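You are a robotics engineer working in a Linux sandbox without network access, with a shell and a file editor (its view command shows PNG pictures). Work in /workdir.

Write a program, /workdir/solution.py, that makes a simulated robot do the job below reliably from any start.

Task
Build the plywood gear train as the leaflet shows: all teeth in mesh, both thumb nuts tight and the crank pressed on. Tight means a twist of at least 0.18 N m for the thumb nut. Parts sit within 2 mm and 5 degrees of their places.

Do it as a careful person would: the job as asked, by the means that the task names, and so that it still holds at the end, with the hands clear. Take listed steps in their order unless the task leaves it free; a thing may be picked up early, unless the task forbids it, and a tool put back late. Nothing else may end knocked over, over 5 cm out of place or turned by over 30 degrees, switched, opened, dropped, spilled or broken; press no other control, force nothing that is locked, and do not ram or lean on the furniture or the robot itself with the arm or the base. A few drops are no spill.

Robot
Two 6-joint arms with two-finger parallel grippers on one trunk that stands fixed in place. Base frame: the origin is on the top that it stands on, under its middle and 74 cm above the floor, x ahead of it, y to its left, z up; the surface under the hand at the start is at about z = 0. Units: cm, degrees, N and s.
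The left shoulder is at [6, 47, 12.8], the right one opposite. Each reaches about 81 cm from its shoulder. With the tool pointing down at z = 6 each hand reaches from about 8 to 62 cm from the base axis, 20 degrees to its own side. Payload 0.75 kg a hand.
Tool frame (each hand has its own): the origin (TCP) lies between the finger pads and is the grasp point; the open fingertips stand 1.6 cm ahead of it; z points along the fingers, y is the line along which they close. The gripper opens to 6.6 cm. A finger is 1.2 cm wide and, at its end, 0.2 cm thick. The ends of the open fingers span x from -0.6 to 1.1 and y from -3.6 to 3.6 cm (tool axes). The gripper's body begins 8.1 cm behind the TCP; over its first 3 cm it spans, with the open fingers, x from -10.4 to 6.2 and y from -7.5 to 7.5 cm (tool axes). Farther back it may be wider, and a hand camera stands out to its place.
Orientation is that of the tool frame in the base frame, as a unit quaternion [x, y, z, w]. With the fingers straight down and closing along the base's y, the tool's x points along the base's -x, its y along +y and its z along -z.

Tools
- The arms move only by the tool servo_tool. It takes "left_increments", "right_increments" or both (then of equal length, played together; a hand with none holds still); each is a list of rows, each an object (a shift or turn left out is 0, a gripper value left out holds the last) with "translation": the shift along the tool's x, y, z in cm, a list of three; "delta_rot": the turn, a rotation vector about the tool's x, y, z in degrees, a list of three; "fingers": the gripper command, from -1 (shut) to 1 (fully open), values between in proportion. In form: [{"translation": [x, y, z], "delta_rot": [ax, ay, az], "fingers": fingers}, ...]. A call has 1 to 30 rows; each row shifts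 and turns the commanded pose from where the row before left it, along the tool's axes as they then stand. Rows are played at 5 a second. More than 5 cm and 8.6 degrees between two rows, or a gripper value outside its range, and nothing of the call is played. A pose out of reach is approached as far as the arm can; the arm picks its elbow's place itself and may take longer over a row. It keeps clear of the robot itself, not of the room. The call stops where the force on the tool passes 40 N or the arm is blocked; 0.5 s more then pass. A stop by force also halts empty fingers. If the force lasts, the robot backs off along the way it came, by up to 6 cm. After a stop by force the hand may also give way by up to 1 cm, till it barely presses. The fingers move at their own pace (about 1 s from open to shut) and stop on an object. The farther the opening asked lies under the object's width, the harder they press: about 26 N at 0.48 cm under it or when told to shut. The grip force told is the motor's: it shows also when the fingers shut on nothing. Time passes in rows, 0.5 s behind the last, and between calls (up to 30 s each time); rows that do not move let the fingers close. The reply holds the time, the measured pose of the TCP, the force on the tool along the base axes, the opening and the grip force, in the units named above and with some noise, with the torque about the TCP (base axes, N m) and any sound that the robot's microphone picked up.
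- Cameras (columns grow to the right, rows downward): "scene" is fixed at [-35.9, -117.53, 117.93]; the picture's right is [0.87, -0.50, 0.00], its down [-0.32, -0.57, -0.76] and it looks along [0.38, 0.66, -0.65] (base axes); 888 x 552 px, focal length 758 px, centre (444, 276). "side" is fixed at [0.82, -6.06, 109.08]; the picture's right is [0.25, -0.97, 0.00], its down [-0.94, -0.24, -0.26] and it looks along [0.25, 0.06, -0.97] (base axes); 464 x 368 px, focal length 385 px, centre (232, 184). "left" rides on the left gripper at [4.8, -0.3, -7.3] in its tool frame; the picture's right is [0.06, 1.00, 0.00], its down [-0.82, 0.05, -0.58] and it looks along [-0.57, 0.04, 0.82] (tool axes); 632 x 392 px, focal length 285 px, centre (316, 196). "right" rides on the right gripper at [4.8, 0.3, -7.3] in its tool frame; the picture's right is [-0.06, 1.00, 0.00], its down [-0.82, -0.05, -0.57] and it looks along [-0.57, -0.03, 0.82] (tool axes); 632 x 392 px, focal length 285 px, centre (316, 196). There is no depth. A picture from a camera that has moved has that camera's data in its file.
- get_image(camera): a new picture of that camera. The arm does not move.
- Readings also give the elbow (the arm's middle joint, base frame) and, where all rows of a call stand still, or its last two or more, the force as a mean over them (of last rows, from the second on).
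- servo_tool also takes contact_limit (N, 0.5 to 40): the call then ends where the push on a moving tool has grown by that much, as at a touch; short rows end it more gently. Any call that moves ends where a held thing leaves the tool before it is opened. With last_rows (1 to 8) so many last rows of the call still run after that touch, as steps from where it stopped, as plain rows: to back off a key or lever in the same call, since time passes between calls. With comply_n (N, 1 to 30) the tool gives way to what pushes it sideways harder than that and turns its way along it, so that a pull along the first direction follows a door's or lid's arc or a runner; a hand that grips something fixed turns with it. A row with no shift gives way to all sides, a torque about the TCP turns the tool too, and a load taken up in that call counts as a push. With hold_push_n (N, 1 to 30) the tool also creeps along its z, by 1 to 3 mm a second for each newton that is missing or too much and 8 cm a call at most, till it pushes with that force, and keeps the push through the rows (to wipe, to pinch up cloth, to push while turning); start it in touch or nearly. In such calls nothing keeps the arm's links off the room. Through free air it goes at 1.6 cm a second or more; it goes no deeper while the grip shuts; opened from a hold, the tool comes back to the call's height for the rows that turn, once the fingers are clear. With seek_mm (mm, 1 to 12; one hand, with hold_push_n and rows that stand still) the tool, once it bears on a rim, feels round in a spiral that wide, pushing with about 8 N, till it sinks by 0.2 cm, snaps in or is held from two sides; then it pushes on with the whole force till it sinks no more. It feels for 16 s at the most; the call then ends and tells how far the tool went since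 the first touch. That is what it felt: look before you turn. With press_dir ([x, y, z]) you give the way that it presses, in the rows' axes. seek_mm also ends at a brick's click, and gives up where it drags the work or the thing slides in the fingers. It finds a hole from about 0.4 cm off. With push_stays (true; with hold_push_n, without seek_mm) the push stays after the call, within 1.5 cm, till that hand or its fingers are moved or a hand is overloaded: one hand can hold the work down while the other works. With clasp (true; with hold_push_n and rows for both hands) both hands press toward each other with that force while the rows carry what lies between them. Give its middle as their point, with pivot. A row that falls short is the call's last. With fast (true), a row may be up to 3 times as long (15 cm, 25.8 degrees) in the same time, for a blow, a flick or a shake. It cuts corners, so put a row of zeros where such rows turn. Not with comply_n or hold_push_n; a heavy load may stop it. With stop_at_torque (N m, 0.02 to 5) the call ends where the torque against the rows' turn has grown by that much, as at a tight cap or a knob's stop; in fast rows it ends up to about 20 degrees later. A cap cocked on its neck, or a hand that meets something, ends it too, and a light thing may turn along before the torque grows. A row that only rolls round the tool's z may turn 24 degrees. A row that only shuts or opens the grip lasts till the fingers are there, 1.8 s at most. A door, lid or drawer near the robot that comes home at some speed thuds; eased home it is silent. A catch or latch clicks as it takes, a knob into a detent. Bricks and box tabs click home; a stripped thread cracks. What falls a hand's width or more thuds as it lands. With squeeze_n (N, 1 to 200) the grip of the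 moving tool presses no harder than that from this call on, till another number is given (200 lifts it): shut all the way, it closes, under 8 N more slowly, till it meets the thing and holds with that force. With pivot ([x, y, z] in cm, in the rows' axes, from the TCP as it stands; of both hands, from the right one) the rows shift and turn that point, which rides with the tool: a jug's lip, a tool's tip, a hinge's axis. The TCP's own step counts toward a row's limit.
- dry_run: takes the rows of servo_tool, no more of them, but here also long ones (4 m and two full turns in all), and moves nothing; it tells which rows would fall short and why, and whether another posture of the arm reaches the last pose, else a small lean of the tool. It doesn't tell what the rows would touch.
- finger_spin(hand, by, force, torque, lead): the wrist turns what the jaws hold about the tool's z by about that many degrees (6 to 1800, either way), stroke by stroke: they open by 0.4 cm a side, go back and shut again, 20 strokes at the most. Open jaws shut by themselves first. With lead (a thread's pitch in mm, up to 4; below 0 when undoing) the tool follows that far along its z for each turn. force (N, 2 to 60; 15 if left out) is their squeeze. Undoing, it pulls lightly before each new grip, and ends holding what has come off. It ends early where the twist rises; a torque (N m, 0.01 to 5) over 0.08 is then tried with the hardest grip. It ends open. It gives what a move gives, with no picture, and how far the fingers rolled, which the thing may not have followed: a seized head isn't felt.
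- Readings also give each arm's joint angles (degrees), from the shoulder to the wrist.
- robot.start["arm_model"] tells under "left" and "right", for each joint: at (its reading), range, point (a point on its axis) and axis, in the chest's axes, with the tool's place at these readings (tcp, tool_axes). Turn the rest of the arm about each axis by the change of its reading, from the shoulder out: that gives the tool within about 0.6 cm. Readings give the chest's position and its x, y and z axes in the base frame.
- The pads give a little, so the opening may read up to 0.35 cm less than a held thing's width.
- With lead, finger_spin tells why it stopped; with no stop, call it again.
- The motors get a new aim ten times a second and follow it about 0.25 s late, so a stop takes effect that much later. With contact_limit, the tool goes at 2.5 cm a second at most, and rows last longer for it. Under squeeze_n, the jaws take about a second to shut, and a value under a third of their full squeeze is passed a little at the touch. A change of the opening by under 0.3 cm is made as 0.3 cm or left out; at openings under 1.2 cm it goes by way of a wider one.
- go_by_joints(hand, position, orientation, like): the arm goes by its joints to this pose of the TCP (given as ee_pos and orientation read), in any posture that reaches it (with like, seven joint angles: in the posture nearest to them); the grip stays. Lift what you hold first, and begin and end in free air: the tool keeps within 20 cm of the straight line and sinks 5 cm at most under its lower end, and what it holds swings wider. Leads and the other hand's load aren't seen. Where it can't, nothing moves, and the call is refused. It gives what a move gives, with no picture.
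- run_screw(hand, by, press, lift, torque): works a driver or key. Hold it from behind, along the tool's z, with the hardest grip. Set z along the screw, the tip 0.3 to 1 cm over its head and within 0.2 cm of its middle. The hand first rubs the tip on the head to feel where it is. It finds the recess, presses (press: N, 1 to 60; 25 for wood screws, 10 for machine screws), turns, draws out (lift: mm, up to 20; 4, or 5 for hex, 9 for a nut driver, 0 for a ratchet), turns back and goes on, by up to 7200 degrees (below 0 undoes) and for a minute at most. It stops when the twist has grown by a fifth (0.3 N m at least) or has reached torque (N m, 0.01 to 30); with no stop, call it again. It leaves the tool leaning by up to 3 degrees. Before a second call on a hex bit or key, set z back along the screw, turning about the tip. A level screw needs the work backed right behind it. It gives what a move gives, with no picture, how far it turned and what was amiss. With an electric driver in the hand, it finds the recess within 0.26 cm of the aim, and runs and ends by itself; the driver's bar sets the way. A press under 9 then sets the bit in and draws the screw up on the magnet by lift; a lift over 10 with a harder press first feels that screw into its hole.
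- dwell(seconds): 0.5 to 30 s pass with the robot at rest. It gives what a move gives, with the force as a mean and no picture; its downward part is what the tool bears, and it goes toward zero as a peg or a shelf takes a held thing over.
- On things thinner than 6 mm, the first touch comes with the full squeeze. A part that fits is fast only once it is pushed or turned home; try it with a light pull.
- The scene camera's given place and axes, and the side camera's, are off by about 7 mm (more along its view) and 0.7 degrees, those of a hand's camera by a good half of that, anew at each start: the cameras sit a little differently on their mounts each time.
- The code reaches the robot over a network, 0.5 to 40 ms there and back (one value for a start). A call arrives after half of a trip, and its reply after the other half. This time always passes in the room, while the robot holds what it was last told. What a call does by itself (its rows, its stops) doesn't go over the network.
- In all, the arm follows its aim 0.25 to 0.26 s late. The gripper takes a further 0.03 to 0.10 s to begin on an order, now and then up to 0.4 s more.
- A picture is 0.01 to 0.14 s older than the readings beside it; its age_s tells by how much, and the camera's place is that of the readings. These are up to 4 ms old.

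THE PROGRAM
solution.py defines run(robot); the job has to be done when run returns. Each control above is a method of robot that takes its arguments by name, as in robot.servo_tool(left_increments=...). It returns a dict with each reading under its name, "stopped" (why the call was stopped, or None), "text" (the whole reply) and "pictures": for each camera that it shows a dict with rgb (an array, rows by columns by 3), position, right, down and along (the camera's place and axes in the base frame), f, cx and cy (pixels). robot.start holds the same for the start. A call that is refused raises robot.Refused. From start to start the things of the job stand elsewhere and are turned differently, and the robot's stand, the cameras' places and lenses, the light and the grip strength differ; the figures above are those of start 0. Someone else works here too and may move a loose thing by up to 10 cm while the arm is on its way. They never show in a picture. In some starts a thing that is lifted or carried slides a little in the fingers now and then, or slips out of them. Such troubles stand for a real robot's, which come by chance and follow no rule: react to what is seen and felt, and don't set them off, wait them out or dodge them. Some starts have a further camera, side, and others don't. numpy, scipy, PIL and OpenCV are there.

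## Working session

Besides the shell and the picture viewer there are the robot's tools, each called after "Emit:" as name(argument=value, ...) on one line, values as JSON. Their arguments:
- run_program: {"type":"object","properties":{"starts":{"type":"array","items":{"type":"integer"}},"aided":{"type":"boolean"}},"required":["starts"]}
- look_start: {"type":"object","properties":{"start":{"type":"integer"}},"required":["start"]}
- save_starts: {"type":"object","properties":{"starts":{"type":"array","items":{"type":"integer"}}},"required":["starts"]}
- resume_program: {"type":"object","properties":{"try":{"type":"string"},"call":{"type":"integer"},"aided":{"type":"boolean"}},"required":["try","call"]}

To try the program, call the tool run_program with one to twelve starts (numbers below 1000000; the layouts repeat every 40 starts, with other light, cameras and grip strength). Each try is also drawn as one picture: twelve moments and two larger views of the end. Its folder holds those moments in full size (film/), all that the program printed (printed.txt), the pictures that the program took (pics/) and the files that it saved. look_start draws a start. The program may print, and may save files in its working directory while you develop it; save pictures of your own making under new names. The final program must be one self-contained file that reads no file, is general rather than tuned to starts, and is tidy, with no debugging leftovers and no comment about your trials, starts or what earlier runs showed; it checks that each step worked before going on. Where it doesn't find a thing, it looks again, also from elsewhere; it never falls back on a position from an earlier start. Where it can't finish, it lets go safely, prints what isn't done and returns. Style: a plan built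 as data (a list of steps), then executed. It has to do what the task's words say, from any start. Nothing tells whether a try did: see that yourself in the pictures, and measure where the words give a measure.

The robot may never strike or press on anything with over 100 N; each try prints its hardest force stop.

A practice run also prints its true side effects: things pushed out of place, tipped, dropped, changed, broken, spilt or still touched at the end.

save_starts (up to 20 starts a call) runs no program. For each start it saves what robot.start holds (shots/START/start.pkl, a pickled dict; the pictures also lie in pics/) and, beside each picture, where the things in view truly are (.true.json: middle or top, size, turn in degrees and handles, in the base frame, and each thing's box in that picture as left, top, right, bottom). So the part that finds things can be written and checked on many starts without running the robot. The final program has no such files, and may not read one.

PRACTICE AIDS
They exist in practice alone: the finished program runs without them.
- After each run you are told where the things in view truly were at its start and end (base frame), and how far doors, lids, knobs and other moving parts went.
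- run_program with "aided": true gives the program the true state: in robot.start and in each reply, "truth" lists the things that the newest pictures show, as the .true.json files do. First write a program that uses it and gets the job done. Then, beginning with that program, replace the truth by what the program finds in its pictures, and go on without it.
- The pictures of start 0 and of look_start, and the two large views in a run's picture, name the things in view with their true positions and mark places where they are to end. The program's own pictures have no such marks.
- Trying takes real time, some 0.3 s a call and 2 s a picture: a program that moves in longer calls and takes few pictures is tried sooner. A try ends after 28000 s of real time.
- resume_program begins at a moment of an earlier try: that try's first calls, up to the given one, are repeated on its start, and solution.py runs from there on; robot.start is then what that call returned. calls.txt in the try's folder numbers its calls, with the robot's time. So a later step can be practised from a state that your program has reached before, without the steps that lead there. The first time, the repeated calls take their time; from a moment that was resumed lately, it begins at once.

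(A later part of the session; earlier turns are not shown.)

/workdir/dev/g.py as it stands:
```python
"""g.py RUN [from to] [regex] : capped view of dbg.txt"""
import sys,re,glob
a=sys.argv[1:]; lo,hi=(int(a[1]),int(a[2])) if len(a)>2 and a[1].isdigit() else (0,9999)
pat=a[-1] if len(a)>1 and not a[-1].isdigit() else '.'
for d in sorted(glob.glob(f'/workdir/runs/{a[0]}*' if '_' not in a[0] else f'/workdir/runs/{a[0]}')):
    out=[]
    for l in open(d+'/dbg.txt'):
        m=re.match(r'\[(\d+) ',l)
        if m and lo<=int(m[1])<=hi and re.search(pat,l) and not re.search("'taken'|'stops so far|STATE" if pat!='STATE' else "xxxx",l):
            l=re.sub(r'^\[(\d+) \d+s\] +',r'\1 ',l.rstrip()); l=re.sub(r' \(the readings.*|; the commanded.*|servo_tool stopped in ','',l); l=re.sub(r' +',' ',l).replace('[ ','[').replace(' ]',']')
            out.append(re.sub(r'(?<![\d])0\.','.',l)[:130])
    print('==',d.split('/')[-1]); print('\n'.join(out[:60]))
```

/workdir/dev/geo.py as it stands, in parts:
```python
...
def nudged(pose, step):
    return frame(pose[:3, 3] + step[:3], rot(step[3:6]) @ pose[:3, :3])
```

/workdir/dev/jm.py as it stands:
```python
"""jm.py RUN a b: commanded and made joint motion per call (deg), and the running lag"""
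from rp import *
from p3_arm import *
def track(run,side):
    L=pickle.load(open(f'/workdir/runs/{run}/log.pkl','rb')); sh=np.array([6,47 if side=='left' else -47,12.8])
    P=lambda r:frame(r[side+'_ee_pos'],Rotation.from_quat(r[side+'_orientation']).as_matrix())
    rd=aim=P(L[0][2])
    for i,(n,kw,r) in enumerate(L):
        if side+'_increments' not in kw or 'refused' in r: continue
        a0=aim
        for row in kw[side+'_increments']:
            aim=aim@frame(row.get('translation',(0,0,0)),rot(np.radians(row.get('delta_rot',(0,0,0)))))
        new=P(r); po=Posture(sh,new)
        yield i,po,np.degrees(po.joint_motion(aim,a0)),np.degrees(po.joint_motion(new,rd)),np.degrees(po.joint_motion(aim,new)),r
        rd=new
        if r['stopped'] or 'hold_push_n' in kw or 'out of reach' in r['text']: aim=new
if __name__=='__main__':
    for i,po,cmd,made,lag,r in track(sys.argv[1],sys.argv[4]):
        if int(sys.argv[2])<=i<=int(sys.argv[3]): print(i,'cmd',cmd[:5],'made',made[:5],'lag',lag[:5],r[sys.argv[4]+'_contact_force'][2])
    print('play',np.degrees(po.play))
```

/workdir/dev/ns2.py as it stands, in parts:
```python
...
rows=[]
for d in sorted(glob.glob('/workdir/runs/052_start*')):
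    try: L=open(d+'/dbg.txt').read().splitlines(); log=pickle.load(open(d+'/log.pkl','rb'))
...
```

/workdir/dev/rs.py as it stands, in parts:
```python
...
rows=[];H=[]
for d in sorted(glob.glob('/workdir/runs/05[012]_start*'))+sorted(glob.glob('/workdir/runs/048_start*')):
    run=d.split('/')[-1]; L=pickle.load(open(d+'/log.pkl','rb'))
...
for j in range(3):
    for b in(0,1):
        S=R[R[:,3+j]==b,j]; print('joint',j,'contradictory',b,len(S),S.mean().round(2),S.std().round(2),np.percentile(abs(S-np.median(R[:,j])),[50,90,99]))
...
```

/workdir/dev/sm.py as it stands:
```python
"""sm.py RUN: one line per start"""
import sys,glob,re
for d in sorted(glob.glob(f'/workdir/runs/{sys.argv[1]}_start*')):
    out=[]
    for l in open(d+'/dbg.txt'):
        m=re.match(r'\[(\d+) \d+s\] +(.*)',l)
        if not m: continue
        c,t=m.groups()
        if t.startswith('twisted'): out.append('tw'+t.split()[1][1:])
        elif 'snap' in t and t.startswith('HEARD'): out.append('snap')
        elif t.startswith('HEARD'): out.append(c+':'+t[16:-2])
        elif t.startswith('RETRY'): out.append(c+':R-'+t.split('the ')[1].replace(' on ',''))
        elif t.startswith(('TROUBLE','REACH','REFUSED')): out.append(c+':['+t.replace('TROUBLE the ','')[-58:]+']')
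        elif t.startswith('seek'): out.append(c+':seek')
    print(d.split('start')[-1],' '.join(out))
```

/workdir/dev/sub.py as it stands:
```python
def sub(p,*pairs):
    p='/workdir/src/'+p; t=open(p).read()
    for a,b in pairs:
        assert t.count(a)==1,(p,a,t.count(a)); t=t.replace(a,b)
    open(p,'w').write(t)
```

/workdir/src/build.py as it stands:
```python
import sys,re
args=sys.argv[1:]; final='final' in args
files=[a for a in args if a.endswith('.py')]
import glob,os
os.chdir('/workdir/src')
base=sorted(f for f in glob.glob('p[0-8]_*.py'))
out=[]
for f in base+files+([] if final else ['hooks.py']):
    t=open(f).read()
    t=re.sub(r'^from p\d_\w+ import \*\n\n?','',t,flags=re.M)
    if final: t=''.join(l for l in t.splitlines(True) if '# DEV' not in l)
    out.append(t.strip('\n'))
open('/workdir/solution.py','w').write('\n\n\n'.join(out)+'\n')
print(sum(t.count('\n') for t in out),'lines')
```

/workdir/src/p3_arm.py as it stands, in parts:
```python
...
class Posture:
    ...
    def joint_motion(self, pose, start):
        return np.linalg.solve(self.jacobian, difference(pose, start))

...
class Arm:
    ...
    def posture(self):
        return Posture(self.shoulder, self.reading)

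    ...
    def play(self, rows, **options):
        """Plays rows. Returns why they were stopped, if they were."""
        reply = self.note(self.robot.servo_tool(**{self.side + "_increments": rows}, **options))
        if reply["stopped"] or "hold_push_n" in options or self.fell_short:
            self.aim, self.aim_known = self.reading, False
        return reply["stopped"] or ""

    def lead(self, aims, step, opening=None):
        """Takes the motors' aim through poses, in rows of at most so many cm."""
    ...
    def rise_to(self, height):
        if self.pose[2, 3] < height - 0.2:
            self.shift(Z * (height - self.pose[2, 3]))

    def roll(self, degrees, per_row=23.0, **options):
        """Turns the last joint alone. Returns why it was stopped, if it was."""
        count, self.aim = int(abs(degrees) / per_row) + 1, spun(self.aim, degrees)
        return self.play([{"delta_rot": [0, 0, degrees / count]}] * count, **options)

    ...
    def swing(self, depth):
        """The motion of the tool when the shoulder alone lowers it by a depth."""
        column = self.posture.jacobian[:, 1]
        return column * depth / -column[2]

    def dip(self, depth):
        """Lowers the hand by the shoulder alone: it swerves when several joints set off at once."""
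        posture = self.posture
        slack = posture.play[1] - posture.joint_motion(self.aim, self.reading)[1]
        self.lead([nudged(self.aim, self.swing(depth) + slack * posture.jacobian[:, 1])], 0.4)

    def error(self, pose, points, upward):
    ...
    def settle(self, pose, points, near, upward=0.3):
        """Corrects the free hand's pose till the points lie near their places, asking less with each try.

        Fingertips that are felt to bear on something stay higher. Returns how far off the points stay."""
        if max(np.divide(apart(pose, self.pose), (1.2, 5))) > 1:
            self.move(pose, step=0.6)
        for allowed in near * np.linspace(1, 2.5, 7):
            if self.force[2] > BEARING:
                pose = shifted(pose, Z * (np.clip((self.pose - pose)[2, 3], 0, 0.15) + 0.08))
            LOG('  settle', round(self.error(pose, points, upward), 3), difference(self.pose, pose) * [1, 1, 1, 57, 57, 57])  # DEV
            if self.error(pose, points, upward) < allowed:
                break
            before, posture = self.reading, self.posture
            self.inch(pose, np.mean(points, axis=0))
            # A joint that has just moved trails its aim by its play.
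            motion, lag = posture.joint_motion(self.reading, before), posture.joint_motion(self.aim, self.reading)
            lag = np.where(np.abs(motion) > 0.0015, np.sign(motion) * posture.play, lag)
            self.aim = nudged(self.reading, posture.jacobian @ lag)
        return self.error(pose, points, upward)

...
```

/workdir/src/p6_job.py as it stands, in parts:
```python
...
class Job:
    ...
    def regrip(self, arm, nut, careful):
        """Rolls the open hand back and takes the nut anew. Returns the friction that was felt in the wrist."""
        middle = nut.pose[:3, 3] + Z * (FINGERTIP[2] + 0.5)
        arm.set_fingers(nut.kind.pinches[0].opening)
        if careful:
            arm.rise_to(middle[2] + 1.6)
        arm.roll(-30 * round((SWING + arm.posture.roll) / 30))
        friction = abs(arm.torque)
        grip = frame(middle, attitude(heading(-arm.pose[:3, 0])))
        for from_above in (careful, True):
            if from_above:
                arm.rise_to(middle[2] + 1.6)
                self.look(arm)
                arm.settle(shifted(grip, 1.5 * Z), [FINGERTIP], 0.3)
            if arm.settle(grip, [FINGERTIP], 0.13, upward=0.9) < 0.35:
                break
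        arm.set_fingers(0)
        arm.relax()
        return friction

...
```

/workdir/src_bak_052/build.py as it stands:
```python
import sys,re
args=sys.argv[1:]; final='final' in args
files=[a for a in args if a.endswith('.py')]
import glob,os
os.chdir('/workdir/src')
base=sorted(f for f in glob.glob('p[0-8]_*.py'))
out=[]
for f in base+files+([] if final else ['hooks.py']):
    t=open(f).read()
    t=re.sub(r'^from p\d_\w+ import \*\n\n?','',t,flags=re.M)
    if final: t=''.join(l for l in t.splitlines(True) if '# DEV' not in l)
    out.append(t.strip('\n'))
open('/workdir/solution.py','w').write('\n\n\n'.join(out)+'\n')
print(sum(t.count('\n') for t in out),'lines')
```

```bash
cd /workdir/dev; cat > rs2.py <<'E'
from jm import *
import glob,re
rows=[]
for d in sorted(glob.glob('/workdir/runs/05[012]_start*')):
    run=d.split('/')[-1]
    settles={int(m) for m in re.findall(r'\[(\d+) \d+s\] +settle',open(d+'/dbg.txt').read())}
    for side in('left','right'):
        for i,po,cmd,made,lag,r in track(run,side):
            if i in settles and i-1 in settles:
                for j in range(5): rows.append((j,cmd[j],made[j],lag[j]))
R=np.array(rows); np.save('/workdir/tmp/rs2.npy',R)
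for j in range(5):
    S=R[R[:,0]==j]; big=S[abs(S[:,2])>0.3]; off=(np.median(big[big[:,2]>0,3])+np.median(big[big[:,2]<0,3]))/2
    print('joint',j,'offset',off.round(2),'play',np.median(np.sign(big[:,2])*(big[:,3]-off)).round(2),len(big))
    for lo,hi in((.086,.13),(.13,.2),(.2,.3),(.3,9)):
        m=(abs(S[:,2])>lo)&(abs(S[:,2])<=hi); c=S[:,1]*np.sign(S[:,2]); out=[]
        for name,k in(('agree',c>.06),('none',abs(c)<=.06),('oppose',c<-.06)):
            v=(np.sign(S[:,2])*(S[:,3]-off))[m&k]
            if len(v): out.append(f'{name} n={len(v)} {v.mean():.2f}±{v.std():.2f}')
        print('  ',lo,hi,' | '.join(out))
E
python rs2.py
```

```text
joint 0 offset -0.02 play 0.26 234
   0.086 0.13 agree n=119 0.34±0.30 | none n=107 0.21±0.21 | oppose n=4 -0.22±0.26
   0.13 0.2 agree n=170 0.32±0.22 | none n=59 0.21±0.23
   0.2 0.3 agree n=194 0.31±0.19 | none n=36 0.16±0.18
   0.3 9 agree n=221 0.29±0.31 | none n=13 0.28±0.45
joint 1 offset -0.42 play 0.71 711
   0.086 0.13 agree n=96 0.67±0.53 | none n=146 0.44±0.63 | oppose n=14 -0.59±0.90
   0.13 0.2 agree n=196 0.75±0.48 | none n=118 0.62±0.51 | oppose n=7 -0.43±0.49
   0.2 0.3 agree n=247 0.71±0.53 | none n=100 0.59±0.44 | oppose n=3 0.54±0.47
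   0.3 9 agree n=666 0.70±0.48 | none n=44 0.50±0.41 | oppose n=1 0.22±0.00
joint 2 offset 0.07 play 0.43 1275
   0.086 0.13 agree n=83 0.44±0.50 | none n=123 0.10±0.50 | oppose n=23 -0.38±0.63
   0.13 0.2 agree n=136 0.42±0.62 | none n=106 0.12±0.72 | oppose n=15 -0.21±0.96
   0.2 0.3 agree n=214 0.47±0.55 | none n=72 0.26±0.64 | oppose n=11 -0.38±0.89
   0.3 9 agree n=1202 0.44±0.57 | none n=61 0.02±0.67 | oppose n=12 0.00±0.83
joint 3 offset -0.04 play 0.06 808
   0.086 0.13 agree n=169 0.21±0.55 | none n=70 -0.03±0.51 | oppose n=45 -0.08±0.53
   0.13 0.2 agree n=260 0.17±0.54 | none n=54 0.18±0.59 | oppose n=20 -0.07±0.59
   0.2 0.3 agree n=349 0.11±0.55 | none n=36 -0.04±0.48 | oppose n=13 -0.51±0.84
   0.3 9 agree n=766 0.09±0.58 | none n=39 -0.07±0.60 | oppose n=3 -0.44±0.47
joint 4 offset -0.13 play 0.07 1600
   0.086 0.13 agree n=98 0.20±0.35 | none n=20 -0.07±0.38 | oppose n=37 -0.14±0.41
   0.13 0.2 agree n=174 0.24±0.43 | none n=34 -0.05±0.41 | oppose n=52 -0.34±0.40
   0.2 0.3 agree n=249 0.14±0.42 | none n=41 -0.02±0.43 | oppose n=29 -0.29±0.34
   0.3 9 agree n=1513 0.08±0.41 | none n=63 -0.23±0.38 | oppose n=24 -0.24±0.33
```

```bash
cd /workdir/dev; python - <<'E'
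from sub import sub
sub('p3_arm.py',
('''        posture = self.posture
        slack = posture.play[1] - posture.joint_motion(self.aim, self.reading)[1]
        self.lead([nudged(self.aim, self.swing(depth) + slack * posture.jacobian[:, 1])], 0.4)
''','''        slack = self.posture.play[1] * self.posture.jacobian[:, 1]
        self.lead([self.reading, nudged(self.reading, slack + self.swing(depth))], 0.4)
'''),
('''            # A joint that has just moved trails its aim by its play.
''','''            # A joint that has just followed its aim trails it by its play.
'''),
('''            lag = np.where(np.abs(motion) > 0.0015, np.sign(motion) * posture.play, lag)
            self.aim = nudged(self.reading, posture.jacobian @ lag)
''','''            followed = (np.abs(motion) > 0.0015) & (motion * (motion + lag) > 0)
            self.aim = nudged(self.reading, posture.jacobian @ np.where(followed, np.sign(motion) * posture.play, lag))
'''))
sub('p6_job.py',
('''        if careful:
            arm.rise_to(middle[2] + 1.6)
        arm.roll(-30''','''        arm.rise_to(middle[2] + 1.6 * careful)
        arm.roll(-30'''))
E
cd ..; sed -n '/def regrip/,/return friction/p' src/p6_job.py; python - <<'E'
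import re,glob,numpy as np
# how often the fingertips are under nut+0.3 at the end of a stroke
E
python src/build.py
```

```text
    def regrip(self, arm, nut, careful):
        """Rolls the open hand back and takes the nut anew. Returns the friction that was felt in the wrist."""
        middle = nut.pose[:3, 3] + Z * (FINGERTIP[2] + 0.5)
        arm.set_fingers(nut.kind.pinches[0].opening)
        arm.rise_to(middle[2] + 1.6 * careful)
        arm.roll(-30 * round((SWING + arm.posture.roll) / 30))
        friction = abs(arm.torque)
        grip = frame(middle, attitude(heading(-arm.pose[:3, 0])))
        for from_above in (careful, True):
            if from_above:
                arm.rise_to(middle[2] + 1.6)
                self.look(arm)
                arm.settle(shifted(grip, 1.5 * Z), [FINGERTIP], 0.3)
            if arm.settle(grip, [FINGERTIP], 0.13, upward=0.9) < 0.35:
                break
        arm.set_fingers(0)
        arm.relax()
        return friction
2032 lines
```

```bash
cd /workdir; cp -r src src_bak_053
```

```text
(no output)
```

Emit:
run_program(starts=[260,261,262,263,264,265,266,267,268,270,272,273])

```text
start 260: the program ran to its end; ended at 720 s after 500 calls; force stops 0; side effects: none; picture: runs/053_start260/film.png
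truly, at the start (base frame, cm): short spacer middle [7.0, 10.9, 0.6], turned -9.0 degrees; tall spacer middle [21.3, 19.5, 1.1], turned -145.0 degrees; black pillar middle [52.8, -7.3, 2.1], turned 31.0 degrees; black pillar middle [31.6, -24.2, 2.1], turned 43.0 degrees; blue gear middle [21.1, 28.8, 2.2], turned -171.0 degrees; yellow gear middle [44.3, 15.8, 0.9], turned 70.0 degrees; green gear middle [39.8, 33.2, 0.9], turned 120.0 degrees; red gear middle [18.4, -3.4, 0.9], turned -63.0 degrees; gear bridge middle [46.5, -7.0, 1.7], turned -90.0 degrees; thumb nut middle [52.4, -23.4, 0.7], turned -9.0 degrees; thumb nut middle [38.2, -23.4, 0.7], turned 1.0 degrees; orange crank middle [20.2, -20.5, 1.0], turned 159.0 degrees; bridge rest middle [46.5, -7.0, 0.7], turned -90.0 degrees; leaflet middle [69.0, -5.8, 13.3], turned -97.0 degrees
truly, at the end (base frame, cm): short spacer middle [35.0, -5.5, 2.4], turned 4.0 degrees; tall spacer middle [35.0, -11.1, 2.9], turned -144.0 degrees; black pillar middle [35.0, 6.1, 3.9], turned 39.0 degrees; black pillar middle [35.0, -16.2, 3.9], turned 90.0 degrees; blue gear middle [29.1, -2.9, 4.0], turned 163.0 degrees; yellow gear middle [35.0, 0.5, 2.7], turned 36.0 degrees; green gear middle [35.0, -5.5, 3.8], turned 90.0 degrees; red gear middle [35.0, -11.1, 4.9], turned -60.0 degrees; gear bridge middle [35.0, -5.0, 6.2], turned -90.0 degrees; thumb nut middle [35.0, -16.2, 7.2], turned -60.0 degrees; thumb nut middle [35.0, 6.2, 7.2], turned 12.0 degrees; orange crank middle [29.1, -4.0, 6.3], turned -91.0 degrees
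1 troubles

start 261: the program ran to its end; ended at 726 s after 466 calls; force stops 0; side effects: none; picture: runs/053_start261/film.png
truly, at the start (base frame, cm): short spacer middle [17.0, 15.0, 0.6], turned 54.0 degrees; tall spacer middle [14.3, 3.5, 1.1], turned -18.0 degrees; black pillar middle [20.5, -18.2, 2.1], turned 178.0 degrees; black pillar middle [26.2, -29.9, 2.1], turned 108.0 degrees; blue gear middle [10.4, 23.0, 2.2], turned -6.0 degrees; yellow gear middle [37.6, 25.6, 0.9], turned 69.0 degrees; green gear middle [33.4, 41.5, 0.9], turned 46.0 degrees; red gear middle [27.9, -20.4, 0.9], turned -167.0 degrees; gear bridge middle [44.4, 1.8, 1.7], turned -75.0 degrees; thumb nut middle [43.4, -13.6, 0.7], turned -176.0 degrees; thumb nut middle [33.5, -32.8, 0.7], turned 19.0 degrees; orange crank middle [1.3, -23.8, 1.0], turned -3.0 degrees; bridge rest middle [44.4, 1.8, 0.7], turned -75.0 degrees; leaflet middle [64.0, 10.6, 13.3], turned -84.0 degrees
truly, at the end (base frame, cm): short spacer middle [30.0, 4.5, 2.4], turned 42.0 degrees; tall spacer middle [30.0, -1.1, 2.9], turned -17.0 degrees; black pillar middle [30.0, 16.2, 3.9], turned 175.0 degrees; black pillar middle [30.0, -6.2, 3.9], turned 165.0 degrees; blue gear middle [24.1, 7.1, 4.0], turned -15.0 degrees; yellow gear middle [30.0, 10.5, 2.7], turned 36.0 degrees; green gear middle [30.0, 4.5, 3.8], turned 19.0 degrees; red gear middle [30.0, -1.1, 4.9], turned -140.0 degrees; gear bridge middle [30.0, 5.1, 6.2], turned -90.0 degrees; thumb nut middle [30.0, 16.2, 7.2], turned -129.0 degrees; thumb nut middle [30.0, -6.2, 7.2], turned 53.0 degrees; orange crank middle [24.1, 5.9, 6.3], turned -90.0 degrees
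0 troubles

start 262: the program ran to its end; ended at 729 s after 463 calls; force stops 0; side effects: none; picture: runs/053_start262/film.png
truly, at the start (base frame, cm): short spacer middle [21.6, 25.3, 0.6], turned -66.0 degrees; tall spacer middle [16.2, 18.0, 1.1], turned 65.0 degrees; black pillar middle [49.8, -9.5, 2.1], turned 1.0 degrees; black pillar middle [33.8, -27.9, 2.1], turned -91.0 degrees; blue gear middle [12.3, -0.7, 2.2], turned -143.0 degrees; yellow gear middle [30.2, 32.2, 0.9], turned -4.0 degrees; green gear middle [29.9, 18.3, 0.9], turned -13.0 degrees; red gear middle [45.3, -26.7, 0.9], turned -147.0 degrees; gear bridge middle [41.7, -3.1, 1.7], turned -81.0 degrees; thumb nut middle [21.5, -28.7, 0.7], turned 47.0 degrees; thumb nut middle [26.0, -49.3, 0.7], turned -32.0 degrees; orange crank middle [6.1, -10.3, 1.0], turned -142.0 degrees; bridge rest middle [41.7, -3.1, 0.7], turned -81.0 degrees; leaflet middle [63.8, -1.1, 13.3], turned -92.0 degrees
truly, at the end (base frame, cm): short spacer middle [30.0, -5.5, 2.4], turned -80.0 degrees; tall spacer middle [30.0, -11.1, 2.9], turned 65.0 degrees; black pillar middle [30.0, 6.2, 3.9], turned 13.0 degrees; black pillar middle [30.0, -16.1, 3.9], turned -44.0 degrees; blue gear middle [24.1, -2.9, 4.0], turned -146.0 degrees; yellow gear middle [30.0, 0.5, 2.7], turned -36.0 degrees; green gear middle [30.0, -5.5, 3.8], turned -19.0 degrees; red gear middle [30.0, -11.1, 4.9], turned -140.0 degrees; gear bridge middle [30.0, -5.0, 6.2], turned -90.0 degrees; thumb nut middle [30.0, 6.2, 7.2], turned 88.0 degrees; thumb nut middle [30.0, -16.2, 7.2], turned 64.0 degrees; orange crank middle [24.1, -4.0, 6.3], turned -91.0 degrees
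1 troubles

start 263: the program ran to its end; ended at 748 s after 497 calls; force stops 0; side effects: none; picture: runs/053_start263/film.png
truly, at the start (base frame, cm): short spacer middle [45.7, 3.8, 0.6], turned 93.0 degrees; tall spacer middle [41.9, 34.5, 1.1], turned 83.0 degrees; black pillar middle [26.5, -41.9, 2.1], turned -37.0 degrees; black pillar middle [37.7, -19.0, 2.1], turned 175.0 degrees; blue gear middle [52.4, 27.7, 2.2], turned -129.0 degrees; yellow gear middle [9.1, 14.0, 0.9], turned 152.0 degrees; green gear middle [22.7, 37.4, 0.9], turned 120.0 degrees; red gear middle [25.9, -16.0, 0.9], turned 51.0 degrees; gear bridge middle [50.9, 4.6, 1.7], turned -88.0 degrees; thumb nut middle [12.9, -22.3, 0.7], turned 85.0 degrees; thumb nut middle [15.8, -27.0, 0.7], turned 95.0 degrees; orange crank middle [12.8, 3.6, 1.0], turned -42.0 degrees; bridge rest middle [50.9, 4.6, 0.7], turned -88.0 degrees
truly, at the end (base frame, cm): short spacer middle [35.0, 4.5, 2.4], turned 92.0 degrees; black pillar middle [35.0, -6.2, 3.9], turned 35.0 degrees; black pillar middle [35.0, 16.2, 3.9], turned 175.0 degrees; blue gear middle [29.1, 7.1, 4.0], turned -137.0 degrees; yellow gear middle [35.0, 10.5, 2.7], turned 156.0 degrees; green gear middle [35.0, 4.5, 3.8], turned 120.0 degrees; red gear middle [35.0, -1.1, 4.9], turned 63.0 degrees; gear bridge middle [35.0, 4.9, 6.2], turned -90.0 degrees; thumb nut middle [35.0, 16.2, 7.2], turned 69.0 degrees; thumb nut middle [35.0, -6.2, 7.2], turned 117.0 degrees; orange crank middle [29.1, 5.9, 6.3], turned -90.0 degrees
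1 troubles

start 264: the program ran to its end; ended at 763 s after 506 calls; force stops 0; side effects: none; picture: runs/053_start264/film.png
truly, at the start (base frame, cm): short spacer middle [15.5, -7.1, 0.6], turned -6.0 degrees; tall spacer middle [7.7, 3.0, 1.1], turned 87.0 degrees; black pillar middle [23.2, -27.5, 2.1], turned 89.0 degrees; black pillar middle [24.6, -43.9, 2.1], turned -34.0 degrees; blue gear middle [19.8, 22.2, 2.2], turned -146.0 degrees; yellow gear middle [40.8, 35.3, 0.9], turned 64.0 degrees; green gear middle [42.0, 19.9, 0.9], turned 36.0 degrees; red gear middle [36.0, -31.7, 0.9], turned -134.0 degrees; gear bridge middle [41.3, -7.3, 1.7], turned -93.0 degrees; thumb nut middle [46.4, -20.3, 0.7], turned -6.0 degrees; thumb nut middle [17.3, -37.1, 0.7], turned 22.0 degrees; orange crank middle [12.2, -19.3, 1.0], turned -139.0 degrees; bridge rest middle [41.3, -7.3, 0.7], turned -93.0 degrees
truly, at the end (base frame, cm): tall spacer middle [30.0, -11.1, 2.9], turned 134.0 degrees; black pillar middle [30.0, 6.2, 3.9], turned 101.0 degrees; black pillar middle [29.9, -16.2, 3.9], turned 37.0 degrees; blue gear middle [24.1, -2.9, 4.0], turned -146.0 degrees; yellow gear middle [30.0, 0.5, 2.7], turned 36.0 degrees; green gear middle [30.0, -5.5, 3.8], turned 18.0 degrees; red gear middle [30.0, -11.1, 4.9], turned -100.0 degrees; gear bridge middle [30.0, -4.9, 6.2], turned -90.0 degrees; thumb nut middle [30.0, 6.2, 7.2], turned -162.0 degrees; thumb nut middle [30.0, -16.2, 7.2], turned 92.0 degrees; orange crank middle [24.1, -4.0, 6.3], turned -91.0 degrees
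2 troubles

start 265: the program ran to its end; ended at 746 s after 473 calls; force stops 0; side effects: none; picture: runs/053_start265/film.png
truly, at the start (base frame, cm): short spacer middle [35.7, 16.1, 0.6], turned 20.0 degrees; tall spacer middle [16.8, 19.4, 1.1], turned -103.0 degrees; black pillar middle [42.3, -44.6, 2.1], turned -166.0 degrees; black pillar middle [26.4, -21.3, 2.1], turned 156.0 degrees; blue gear middle [24.8, 46.8, 2.2], turned 175.0 degrees; yellow gear middle [35.2, 45.7, 0.9], turned 177.0 degrees; green gear middle [48.4, 27.3, 0.9], turned 125.0 degrees; red gear middle [5.7, -26.5, 0.9], turned 163.0 degrees; gear bridge middle [43.8, 2.8, 1.7], turned -78.0 degrees; thumb nut middle [26.8, -42.1, 0.7], turned -136.0 degrees; thumb nut middle [11.1, -10.8, 0.7], turned 91.0 degrees; orange crank middle [42.1, -15.1, 1.0], turned -63.0 degrees; bridge rest middle [43.8, 2.8, 0.7], turned -78.0 degrees; leaflet middle [64.6, -4.0, 13.3], turned -96.0 degrees
truly, at the end (base frame, cm): tall spacer middle [30.0, -6.1, 2.9], turned -101.0 degrees; black pillar middle [29.9, -11.2, 3.9], turned -82.0 degrees; black pillar middle [30.0, 11.2, 3.9], turned 157.0 degrees; blue gear middle [24.1, 2.1, 4.0], turned 165.0 degrees; yellow gear middle [30.0, 5.5, 2.7], turned -180.0 degrees; green gear middle [30.0, -0.5, 3.8], turned 108.0 degrees; red gear middle [30.0, -6.1, 4.9], turned 170.0 degrees; gear bridge middle [30.0, 0.0, 6.2], turned -90.0 degrees; thumb nut middle [30.0, -11.2, 7.2], turned -98.0 degrees; thumb nut middle [30.0, 11.2, 7.2], turned 150.0 degrees; orange crank middle [24.1, 0.9, 6.3], turned -90.0 degrees
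0 troubles

start 266: the program ran to its end; ended at 725 s after 480 calls; force stops 0; side effects: none; picture: runs/053_start266/film.png
truly, at the start (base frame, cm): short spacer middle [22.9, 38.5, 0.6], turned -144.0 degrees; tall spacer middle [20.4, 33.4, 1.1], turned 62.0 degrees; black pillar middle [15.7, -19.3, 2.1], turned -92.0 degrees; black pillar middle [16.9, -28.6, 2.1], turned 101.0 degrees; blue gear middle [30.7, 32.8, 2.2], turned 23.0 degrees; yellow gear middle [47.9, 19.9, 0.9], turned 92.0 degrees; green gear middle [59.4, 32.2, 0.9], turned -126.0 degrees; red gear middle [26.4, -26.0, 0.9], turned 125.0 degrees; gear bridge middle [50.3, -2.2, 1.7], turned -97.0 degrees; thumb nut middle [54.6, -17.9, 0.7], turned -7.0 degrees; thumb nut middle [26.8, -36.9, 0.7], turned -105.0 degrees; orange crank middle [37.9, -24.8, 1.0], turned 125.0 degrees; bridge rest middle [50.3, -2.2, 0.7], turned -97.0 degrees; leaflet middle [68.7, 2.2, 13.3], turned -92.0 degrees
truly, at the end (base frame, cm): short spacer middle [35.0, -0.5, 2.4], turned -155.0 degrees; tall spacer middle [35.0, -6.1, 2.9], turned -35.0 degrees; black pillar middle [35.0, 11.1, 3.9], turned -93.0 degrees; black pillar middle [35.0, -11.2, 3.9], turned 137.0 degrees; blue gear middle [29.1, 2.1, 4.0], turned 27.0 degrees; yellow gear middle [35.0, 5.5, 2.7], turned 96.0 degrees; green gear middle [35.0, -0.5, 3.8], turned -155.0 degrees; red gear middle [35.0, -6.1, 4.9], turned 137.0 degrees; gear bridge middle [35.0, 0.0, 6.2], turned -90.0 degrees; thumb nut middle [35.0, 11.2, 7.2], turned 65.0 degrees; thumb nut middle [35.0, -11.2, 7.2], turned -74.0 degrees; orange crank middle [29.1, 1.0, 6.3], turned -90.0 degrees
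1 troubles

start 267: the program ran to its end; ended at 756 s after 486 calls; force stops 0; side effects: none; picture: runs/053_start267/film.png
truly, at the start (base frame, cm): short spacer middle [40.1, 27.4, 0.6], turned -41.0 degrees; tall spacer middle [23.8, 52.5, 1.1], turned -86.0 degrees; black pillar middle [24.4, -17.1, 2.1], turned -151.0 degrees; black pillar middle [38.0, -14.6, 2.1], turned -148.0 degrees; blue gear middle [49.6, 20.0, 2.2], turned -111.0 degrees; yellow gear middle [5.0, 13.4, 0.9], turned -137.0 degrees; green gear middle [23.9, 31.3, 0.9], turned 34.0 degrees; red gear middle [14.3, -6.6, 0.9], turned -104.0 degrees; gear bridge middle [46.4, 1.3, 1.7], turned -86.0 degrees; thumb nut middle [33.7, -26.7, 0.7], turned 111.0 degrees; thumb nut middle [39.5, -21.8, 0.7], turned -83.0 degrees; orange crank middle [50.2, -16.7, 1.0], turned 160.0 degrees; bridge rest middle [46.4, 1.3, 0.7], turned -86.0 degrees; leaflet middle [70.3, 13.4, 13.3], turned -93.0 degrees
truly, at the end (base frame, cm): short spacer middle [35.0, 4.5, 2.4], turned -52.0 degrees; tall spacer middle [35.0, -1.1, 2.9], turned -74.0 degrees; black pillar middle [35.0, -6.2, 3.9], turned -104.0 degrees; black pillar middle [35.0, 16.2, 3.9], turned -149.0 degrees; blue gear middle [29.1, 7.1, 4.0], turned -110.0 degrees; yellow gear middle [35.0, 10.5, 2.7], turned -132.0 degrees; green gear middle [35.0, 4.5, 3.8], turned 31.0 degrees; red gear middle [35.0, -1.1, 4.9], turned -106.0 degrees; gear bridge middle [34.9, 5.0, 6.2], turned -90.0 degrees; thumb nut middle [35.0, -6.2, 7.2], turned -142.0 degrees; thumb nut middle [35.0, 16.2, 7.2], turned -120.0 degrees; orange crank middle [29.2, 5.9, 6.3], turned -88.0 degrees
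0 troubles

start 268: the program ran to its end; ended at 842 s after 558 calls; force stops 0; side effects: none; picture: runs/053_start268/film.png
truly, at the start (base frame, cm): short spacer middle [17.2, 0.9, 0.6], turned 114.0 degrees; tall spacer middle [18.3, 33.8, 1.1], turned 125.0 degrees; black pillar middle [39.2, -36.6, 2.1], turned 127.0 degrees; black pillar middle [39.7, -21.2, 2.1], turned 96.0 degrees; blue gear middle [20.7, 15.5, 2.2], turned 163.0 degrees; yellow gear middle [46.1, 14.9, 0.9], turned 122.0 degrees; green gear middle [45.0, 29.0, 0.9], turned -53.0 degrees; red gear middle [30.9, -23.8, 0.9], turned 30.0 degrees; gear bridge middle [48.3, -7.6, 1.7], turned -70.0 degrees; thumb nut middle [17.4, -6.4, 0.7], turned 56.0 degrees; thumb nut middle [40.7, -25.9, 0.7], turned -131.0 degrees; orange crank middle [14.6, -16.3, 1.0], turned 31.0 degrees; bridge rest middle [48.3, -7.6, 0.7], turned -70.0 degrees; leaflet middle [67.8, 1.5, 13.3], turned -96.0 degrees
truly, at the end (base frame, cm): short spacer middle [35.0, -5.5, 2.4], turned 126.0 degrees; tall spacer middle [35.0, -11.1, 2.9], turned 149.0 degrees; black pillar middle [35.0, -16.2, 3.9], turned -173.0 degrees; black pillar middle [35.0, 6.2, 3.9], turned 112.0 degrees; blue gear middle [29.1, -2.9, 4.0], turned 152.0 degrees; yellow gear middle [35.0, 0.5, 2.7], turned 96.0 degrees; green gear middle [35.0, -5.5, 3.8], turned -84.0 degrees; red gear middle [35.0, -11.1, 4.9], turned 17.0 degrees; gear bridge middle [35.0, -5.0, 6.2], turned -90.0 degrees; thumb nut middle [35.0, 6.2, 7.2], turned 168.0 degrees; thumb nut middle [35.0, -16.2, 7.2], turned -108.0 degrees; orange crank middle [29.1, -4.0, 6.3], turned -89.0 degrees
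1 troubles

start 270: the program ran to its end; ended at 748 s after 473 calls; force stops 0; side effects: none; picture: runs/053_start270/film.png
truly, at the start (base frame, cm): short spacer middle [24.9, 21.9, 0.6], turned -152.0 degrees; tall spacer middle [25.3, 15.9, 1.1], turned -56.0 degrees; black pillar middle [32.1, -27.9, 2.1], turned 138.0 degrees; black pillar middle [32.1, -48.4, 2.1], turned -151.0 degrees; blue gear middle [13.6, 34.5, 2.2], turned 93.0 degrees; yellow gear middle [15.3, 6.7, 0.9], turned -96.0 degrees; green gear middle [46.5, 15.5, 0.9], turned -46.0 degrees; red gear middle [11.7, -10.3, 0.9], turned 112.0 degrees; gear bridge middle [50.4, -5.9, 1.7], turned -88.0 degrees; thumb nut middle [21.3, -8.0, 0.7], turned -165.0 degrees; thumb nut middle [28.9, -34.0, 0.7], turned -14.0 degrees; orange crank middle [15.0, -34.3, 1.0], turned 45.0 degrees; bridge rest middle [50.4, -5.9, 0.7], turned -88.0 degrees; leaflet middle [67.8, -7.9, 13.3], turned -90.0 degrees
truly, at the end (base frame, cm): short spacer middle [35.0, -5.5, 2.4], turned -165.0 degrees; tall spacer middle [35.0, -11.1, 2.9], turned -56.0 degrees; black pillar middle [35.0, 6.1, 3.9], turned 151.0 degrees; black pillar middle [35.0, -16.2, 3.9], turned -91.0 degrees; blue gear middle [29.1, -2.9, 4.0], turned 129.0 degrees; yellow gear middle [35.0, 0.5, 2.7], turned -120.0 degrees; green gear middle [35.0, -5.5, 3.8], turned -48.0 degrees; red gear middle [35.0, -11.1, 4.9], turned 117.0 degrees; gear bridge middle [35.0, -5.1, 6.2], turned -90.0 degrees; thumb nut middle [35.0, 6.2, 7.2], turned -126.0 degrees; thumb nut middle [35.0, -16.2, 7.2], turned 12.0 degrees; orange crank middle [29.1, -4.0, 6.3], turned -90.0 degrees
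0 troubles

start 272: the program ran to its end; ended at 690 s after 456 calls; force stops 0; side effects: none; picture: runs/053_start272/film.png
truly, at the start (base frame, cm): short spacer middle [45.1, 9.5, 0.6], turned -136.0 degrees; tall spacer middle [11.1, 33.3, 1.1], turned -130.0 degrees; black pillar middle [31.8, -20.0, 2.1], turned -50.0 degrees; black pillar middle [10.8, -0.7, 2.1], turned -97.0 degrees; blue gear middle [10.4, 16.4, 2.2], turned -149.0 degrees; yellow gear middle [30.2, 43.8, 0.9], turned -90.0 degrees; green gear middle [31.5, 28.8, 0.9], turned -69.0 degrees; red gear middle [33.3, -43.0, 0.9], turned -15.0 degrees; gear bridge middle [39.2, -7.2, 1.7], turned -86.0 degrees; thumb nut middle [25.3, -23.1, 0.7], turned -46.0 degrees; thumb nut middle [14.9, -32.2, 0.7], turned 37.0 degrees; orange crank middle [35.0, -28.4, 1.0], turned 71.0 degrees; bridge rest middle [39.2, -7.2, 0.7], turned -86.0 degrees; leaflet middle [60.3, -2.6, 13.3], turned -88.0 degrees
truly, at the end (base frame, cm): short spacer middle [30.0, -0.5, 2.4], turned -137.0 degrees; tall spacer middle [30.0, -6.1, 2.9], turned -71.0 degrees; black pillar middle [30.0, -11.2, 3.9], turned -2.0 degrees; black pillar middle [30.0, 11.2, 3.8], turned -98.0 degrees; blue gear middle [24.1, 2.1, 4.0], turned -154.0 degrees; yellow gear middle [30.0, 5.5, 2.7], turned -120.0 degrees; green gear middle [30.0, -0.5, 3.8], turned -67.0 degrees; red gear middle [30.0, -6.1, 4.9], turned 7.0 degrees; gear bridge middle [30.1, 0.0, 6.2], turned -90.0 degrees; thumb nut middle [30.0, 11.2, 7.1], turned -52.0 degrees; thumb nut middle [30.0, -11.2, 7.2], turned 50.0 degrees; orange crank middle [24.1, 1.0, 6.3], turned -90.0 degrees
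1 troubles

start 273: the program ran to its end; ended at 765 s after 510 calls; force stops 0; side effects: none; picture: runs/053_start273/film.png
truly, at the start (base frame, cm): short spacer middle [38.7, 6.6, 0.6], turned 160.0 degrees; tall spacer middle [16.3, 20.3, 1.1], turned 18.0 degrees; black pillar middle [16.6, -3.7, 2.1], turned -114.0 degrees; black pillar middle [18.7, -54.9, 2.1], turned -121.0 degrees; blue gear middle [19.6, 7.8, 2.2], turned -7.0 degrees; yellow gear middle [19.5, -16.1, 0.9], turned 55.0 degrees; green gear middle [26.9, 27.2, 0.9], turned 30.0 degrees; red gear middle [33.7, -40.1, 0.9], turned 117.0 degrees; gear bridge middle [47.1, -10.1, 1.7], turned -92.0 degrees; thumb nut middle [15.3, -34.0, 0.7], turned 71.0 degrees; thumb nut middle [19.3, -28.7, 0.7], turned 95.0 degrees; orange crank middle [46.5, -37.7, 1.0], turned 83.0 degrees
truly, at the end (base frame, cm): short spacer middle [35.0, -10.5, 2.4], turned 149.0 degrees; tall spacer middle [35.0, -16.1, 2.9], turned -6.0 degrees; black pillar middle [35.0, 1.2, 3.9], turned -115.0 degrees; black pillar middle [35.0, -21.2, 3.8], turned -16.0 degrees; blue gear middle [29.1, -7.9, 4.0], turned -10.0 degrees; yellow gear middle [35.0, -4.5, 2.7], turned 48.0 degrees; green gear middle [35.0, -10.5, 3.8], turned 12.0 degrees; red gear middle [35.0, -16.1, 4.9], turned 124.0 degrees; gear bridge middle [35.0, -10.0, 6.2], turned -90.0 degrees; thumb nut middle [35.0, -21.2, 7.1], turned 62.0 degrees; thumb nut middle [35.0, 1.2, 7.2], turned 102.0 degrees; orange crank middle [29.1, -9.0, 6.3], turned -89.0 degrees
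1 troubles
```

```bash
cd /workdir; python dev/sm.py 053; cd dev; sed -i 's#052_start\*#053_start*#' ns2.py; for k in spacer nut bridge 'gear|pillar|crank'; do echo $k; python ns2.py "$k" v; done; sed -e "s#sorted(glob.glob('/workdir/runs/05\[012\]_start\*'))+sorted(glob.glob('/workdir/runs/048_start\*'))#sorted(glob.glob('/workdir/runs/053_start*'))#" -e 's/\[:12\]/[:4]/' -e 's/for b in(0,1):/for b in(0,):/' rs.py > rs3.py; python rs3.py
```

```text
260 183:R-pillar 265:[ left the tool; the commanded pose is now the measured one] tw.34 tw.3 snap
261 tw.3 tw.37 snap
262 103:[blue gear is no longer where it was] tw.33 tw.28 snap
263 254:[ left the tool; the commanded pose is now the measured one] tw.24 tw.32 snap
264 234:'thud 234:[ left the tool; the commanded pose is now the measured one] 262:[right hand cannot get there with the thumb nut] tw.33 tw.33 snap
265 tw.29 tw.25 snap
266 145:[red gear is no longer where it was] tw.25 tw.29 snap
267 tw.3 tw.36 snap
268 224:R-bridge 234:R-bridge 245:R-bridge 256:R-bridge 268:R-bridge 292:[ left the tool; the commanded pose is now the measured one] tw.25 tw.24 snap
270 tw.28 tw.26 snap
272 101:[blue gear is no longer where it was] tw.3 tw.31 snap
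273 118:[blue gear is no longer where it was] tw.33 tw.3 snap
spacer
True 24 settle [-0.02  0.  ] [0.05 0.05] first [-0.02 -0.03  0.01  1.31] [0.25 0.1  0.05 1.61] last [-0.29 -0.01 -0.    1.11] [0.2  0.03 0.02 1.73]
nut
True 24 settle [-0.02 -0.01] [0.04 0.04] first [-0.05 -0.02  0.    2.02] [0.12 0.05 0.03 2.28] last [-0.11 -0.02  0.    3.55] [0.03 0.03 0.03 4.3 ]
bridge
True 12 settle [-0.01  0.02] [0.03 0.04] first [-0.11 -0.06  0.01  1.1 ] [0.19 0.04 0.04 1.14] last [-0.31 -0.07  0.02  1.59] [0.14 0.03 0.05 1.72]
False 5 settle [0.03 0.01] [0.05 0.04] first [0.47 0.11 0.01 5.98] [0.01 0.04 0.07 1.26] last [ 0.43  0.22  0.03 15.28] [0.03 0.11 0.04 0.51]
053_start268 221 0 r 51 [0.05 0.05] -0.16 [0.45 0.15 0.09 4.3 ]
053_start268 231 1 r 51 [0.04 0.04] -0.05 [ 0.47  0.03 -0.11  5.4 ]
053_start268 242 2 r 51 [0.05 0.05] -0.11 [ 0.48  0.14 -0.01  5.3 ]
053_start268 253 3 r 51 [-0.06 -0.03] -0.24 [0.48 0.14 0.04 7.6 ]
053_start268 265 4 r 51 [ 0.08 -0.04] -0.05 [0.45 0.08 0.04 7.3 ]
gear|pillar|crank
True 84 settle [-0. -0.] [0.05 0.05] first [-0.09 -0.01 -0.    0.97] [0.17 0.05 0.04 1.54] last [-0.29 -0.   -0.    1.46] [0.19 0.05 0.04 1.85]
False 1 settle [-0.08  0.04] [0. 0.] first [ 0.59  0.33 -0.07  3.7 ] [0. 0. 0. 0.] last [0.57 0.67 0.02 9.8 ] [0. 0. 0. 0.]
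053_start260 180 0 r 61 [-0.08  0.04] -0.19 [ 0.59  0.33 -0.07  3.7 ]
168 strokes
joint 0 contradictory 0 165 0.1 0.25 [0.13 0.42 0.56]
joint 1 contradictory 0 159 -0.39 0.39 [0.21 0.57 1.13]
joint 2 contradictory 0 154 -0.16 0.38 [0.21 0.76 0.85]
height end of stroke [0.22 0.34 0.47 0.79 1.03 1.15 1.16]
after opening [0.23 0.34 0.47 0.79 1.04 1.15 1.16]
[[ -0.08  -1.39  -0.11   0.     1.     0.     0.22   0.23  -4.    53.   273.   356.  ]
 [  0.05  -0.21   0.24   0.     0.     0.     0.29   0.29   0.    53.   265.   384.  ]
 [ -0.03   0.51  -0.19   0.     0.     0.     0.37   0.36   0.3   53.   267.   409.  ]
 [ -0.01  -0.39   0.14   0.     0.     0.     0.41   0.41  -0.7   53.   263.   424.  ]]
```

```bash
cd /workdir; python dev/g.py 053_start268 208 282 'hold|settle|sink|level|RETRY|transfer|closed' | cut -c1-150 | head -90; python dev/jm.py 053_start268 218 222 right;  python dev/jm.py 053_start268 239 243 right; python dev/jm.py 053_start268 250 254 right
```

```text
== 053_start268
208 settle .208 [-.13 .14 -.11 -.22 .42 .26]
209 settle .308 [-.18 -. -.42 -.51 .08 .12]
210 settle .23 [-.14 .18 .01 -.11 .22 .06]
211 settle .033 [.02 .02 .04 -.03 .18 -.12]
212 closed 2.28 2.4
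215 hold 255 .95 [-.06 -.01 .38 -.11 .34 -.18]
217 hold 256 .95 [-. . .01 -.02 -.02 .01]
217 settle .182 [-.08 .02 .47 -.31 .45 .08]
218 settle .142 [.04 .01 -.12 -.08 -.03 -.43]
219 settle .26 [-.15 -.09 -.2 -.22 .33 .3]
220 settle .094 [.07 .01 -.16 .25 -.11 -.03]
221 sink .45 [.16 .07] [-4.6 -5.6 4.3] dip
222 sink .44 [.18 .1] [-4.6 -5.9 11.3]
223 sink .42 [.23 .18] [-.4 -1.2 14.6]
224 hold 261 .97 [-.01 . -. -.28 1.06 .1]
224 level .3 5.85
224 RETRY mount the bridge on the studs
227 hold 262 .97 [-. -. . -.08 -.06 .04]
229 hold 260 .97 [. -. -. -.03 .02 .01]
229 settle .213 [.09 -.04 .6 -.11 -.15 -.08]
230 settle .09 [.06 .01 -.05 -.01 .06 .13]
231 sink .47 [-.07 .09] [-8.1 -10.7 5.4] dip
232 sink .41 [.03 .07] [.3 -2.8 12.4]
233 sink .37 [.07 .05] [-.6 -2.8 15.7]
234 hold 254 .94 [.02 . -.05 -.05 1.25 -.15]
234 level .2 5.8
234 RETRY mount the bridge on the studs
237 hold 255 .94 [-. -. .01 -.06 -.02 .01]
239 hold 261 .97 [-. . . -.07 -.02 .04]
239 settle .163 [-.05 .03 .46 -.09 .38 -.]
240 settle .103 [-.07 .02 .1 -.07 .37 .07]
241 settle .09 [.07 .01 -.11 -.1 .04 .09]
242 sink .48 [.07 .12] [-5.5 -6.5 5.3] dip
243 sink .45 [.14 .28] [-2.3 -4. 12.3]
244 sink .45 [.14 .28] [1.4 2.1 14.9]
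245 hold 256 .95 [.01 . -.03 -.14 1.35 .01]
245 level .1 5.88
245 RETRY mount the bridge on the studs
248 hold 252 .93 [. -. -.01 -. -.09 -.]
250 hold 253 .94 [-. . . -.03 -.01 .02]
250 settle .174 [-.05 -. .46 -.03 .23 -.22]
251 settle .14 [-.06 -.07 -.06 -.1 .16 -.23]
252 settle .109 [-.06 -.03 -.24 .08 .27 .04]
253 sink .48 [.11 .09] [-1.8 -4.5 7.6] dip
254 sink .47 [.21 .24] [-5.8 -6.8 10.6]
255 sink .46 [.22 .25] [.7 -.1 15.2]
256 hold 259 .96 [.01 . -.01 -.07 1.12 -.02]
256 level .4 5.87
256 RETRY mount the bridge on the studs
259 hold 250 .93 [.01 . -.02 -.03 -.03 .05]
261 hold 257 .95 [-.01 -. .01 -.04 -.04 .01]
261 settle .263 [.18 .07 .54 -.2 -.43 -.06]
262 settle .205 [-.01 .18 .08 .33 -.16 .17]
263 settle .132 [-. -.09 -.13 -.31 .3 -.31]
264 settle .11 [.01 .09 -.05 .17 .18 .17]
265 sink .45 [.08 .04] [-8.4 -9.5 7.3] dip
266 sink .44 [.09 .05] [-1.5 -4. 15.4]
267 sink .43 [.08 .05] [-4.1 -7.8 16.]
268 hold 260 .97 [. . -. .02 .84 .1]
268 level .2 5.84
218 cmd [-0.02  0.07  0.83  0.19 -1.36] made [ 0.04  0.17  1.   -0.13 -1.75] lag [-0.51  0.1   0.59  0.51 -0.11] 3.4
219 cmd [-0.1   0.   -0.    0.36  0.28] made [-0.07 -0.02  0.15  0.43  0.42] lag [-0.54  0.12  0.43  0.43 -0.24] 2.2
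220 cmd [ 0.    0.   -0.   -0.26 -0.61] made [-0.07 -0.02  0.08  0.01 -0.76] lag [-0.47  0.14  0.34  0.17 -0.09] 2.5
221 cmd [ 0.28  0.95 -0.37  0.19  0.09] made [-0.03  0.33 -0.07  0.01 -0.15] lag [-0.16  0.77  0.04  0.35  0.15] 4.3
222 cmd [ 0.    0.33  0.85  0.4  -0.68] made [-0.05 -0.    0.07  0.2  -0.16] lag [-0.1   1.1   0.81  0.55 -0.36] 11.3
play [0.26 0.4  0.42 0.08 0.08 0.22]
240 cmd [ 0.    0.14  0.66  0.24 -1.06] made [-0.01  0.19  0.44  0.19 -0.6 ] lag [-0.45  0.24  0.76  0.52 -0.58] 4.1
241 cmd [ 0.    0.    0.22 -0.29 -0.43] made [-0.04  0.18  0.14 -0.19 -0.51] lag [-0.42  0.07  0.83  0.42 -0.5 ] 2.5
242 cmd [ 0.22  1.08 -0.45  0.08  0.09] made [ 0.    0.28  0.16  0.37 -0.46] lag [-0.2   0.88  0.21  0.14  0.06] 5.3
243 cmd [ 0.01  0.12  1.24  0.57 -1.28] made [-0.05 -0.04  0.32  0.53 -0.87] lag [-0.14  1.04  1.13  0.18 -0.35] 12.3
play [0.26 0.4  0.42 0.08 0.08 0.22]
251 cmd [-0.01  0.31  0.64  0.26 -1.04] made [-0.    0.25  0.65  0.1  -0.86] lag [-0.49  0.39  0.56  0.62 -0.4 ] 3.6
252 cmd [-0.01 -0.01  0.    0.11 -0.24] made [-0.09  0.2   0.11  0.48 -0.22] lag [-0.41  0.18  0.45  0.26 -0.4 ] 2.8
253 cmd [ 0.26  0.93 -0.44 -0.08  0.09] made [ 0.03  0.23 -0.08 -0.2  -0.46] lag [-0.19  0.88  0.08  0.37  0.15] 7.6
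254 cmd [-0.    0.36  0.76  0.22 -0.97] made [-0.05  0.13 -0.03  0.38 -0.45] lag [-0.14  1.11  0.87  0.22 -0.37] 10.6
play [0.26 0.4  0.42 0.08 0.08 0.22]
```

```bash
cd /workdir; python dev/g.py 053_start264 226 290 'hold|RETRY|transfer|closed|TROUBLE|refit|HEARD|STOP' | cut -c1-170 | head -50
```

```text
== 053_start264
227 refit 1 87 .95 [-.06 -.11 .11 -.13 .01 6.78] [46.57 -20.25 .03]
229 refit 1 95 .99 [-. -.02 .03 -.18 -.03 -2.43] [46.56 -20.26 .06]
232 closed 2.64 2.75
234 HEARD {'heard': 'thud'}
234 STOPPED row 6 (right hand): the held thing left the tool
234 TROUBLE the right arm was stopped: stopped in row 6 (right hand): the held thing left the tool
241 transfer thumb nut -1 [49.8 -23.5 1.3] right 47 2.75 10.1 False
243 refit -1 124 .97 [.13 -.12 .06 -.05 -.14 6.85] [49.97 -23.62 1.33]
245 refit -1 119 .96 [-.12 -. -.01 .11 . 1.59] [49.84 -23.62 1.32]
248 closed 2.64 2.75
252 hold 98 .92 [. . -.03 .18 .17 .14]
255 transfer thumb nut 0 [11.2 -.1 1.4] right -22 2.75 5.3 False
257 refit 0 112 .81 [-.04 .63 .09 -11.18 -4.42 -1.36] [11.15 .58 1.44]
259 refit 0 119 .98 [-.14 .27 -.15 -3.34 -6.18 -.69] [11.01 .85 1.29]
261 closed 2.67 2.75
262 TROUBLE the right hand cannot get there with the thumb nut
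266 hold 93 .96 [-.08 -.02 .09 . -3.32 -.58]
271 transfer thumb nut 0 [10.4 -16.8 1.2] right -30 2.75 6.5 False
273 refit 0 98 .79 [.77 1.34 .15 -.33 -1.59 178.12] [11.14 -15.45 1.36]
273 transfer thumb nut 0 [11.1 -15.5 1.4] right -22 2.75 12.3 False
276 refit 0 103 .88 [.02 -.03 -.41 6.38 2.98 -.16] [11.17 -15.49 .95]
278 refit 0 119 .88 [-.07 -.15 .43 -9.39 -8.09 .24] [11.09 -15.63 1.38]
281 closed 2.68 2.75
285 hold 97 .87 [. -. .07 -. -.29 .19]
288 transfer thumb nut 1 [7.8 11.9 .] left 0 2.75 .7 True
```

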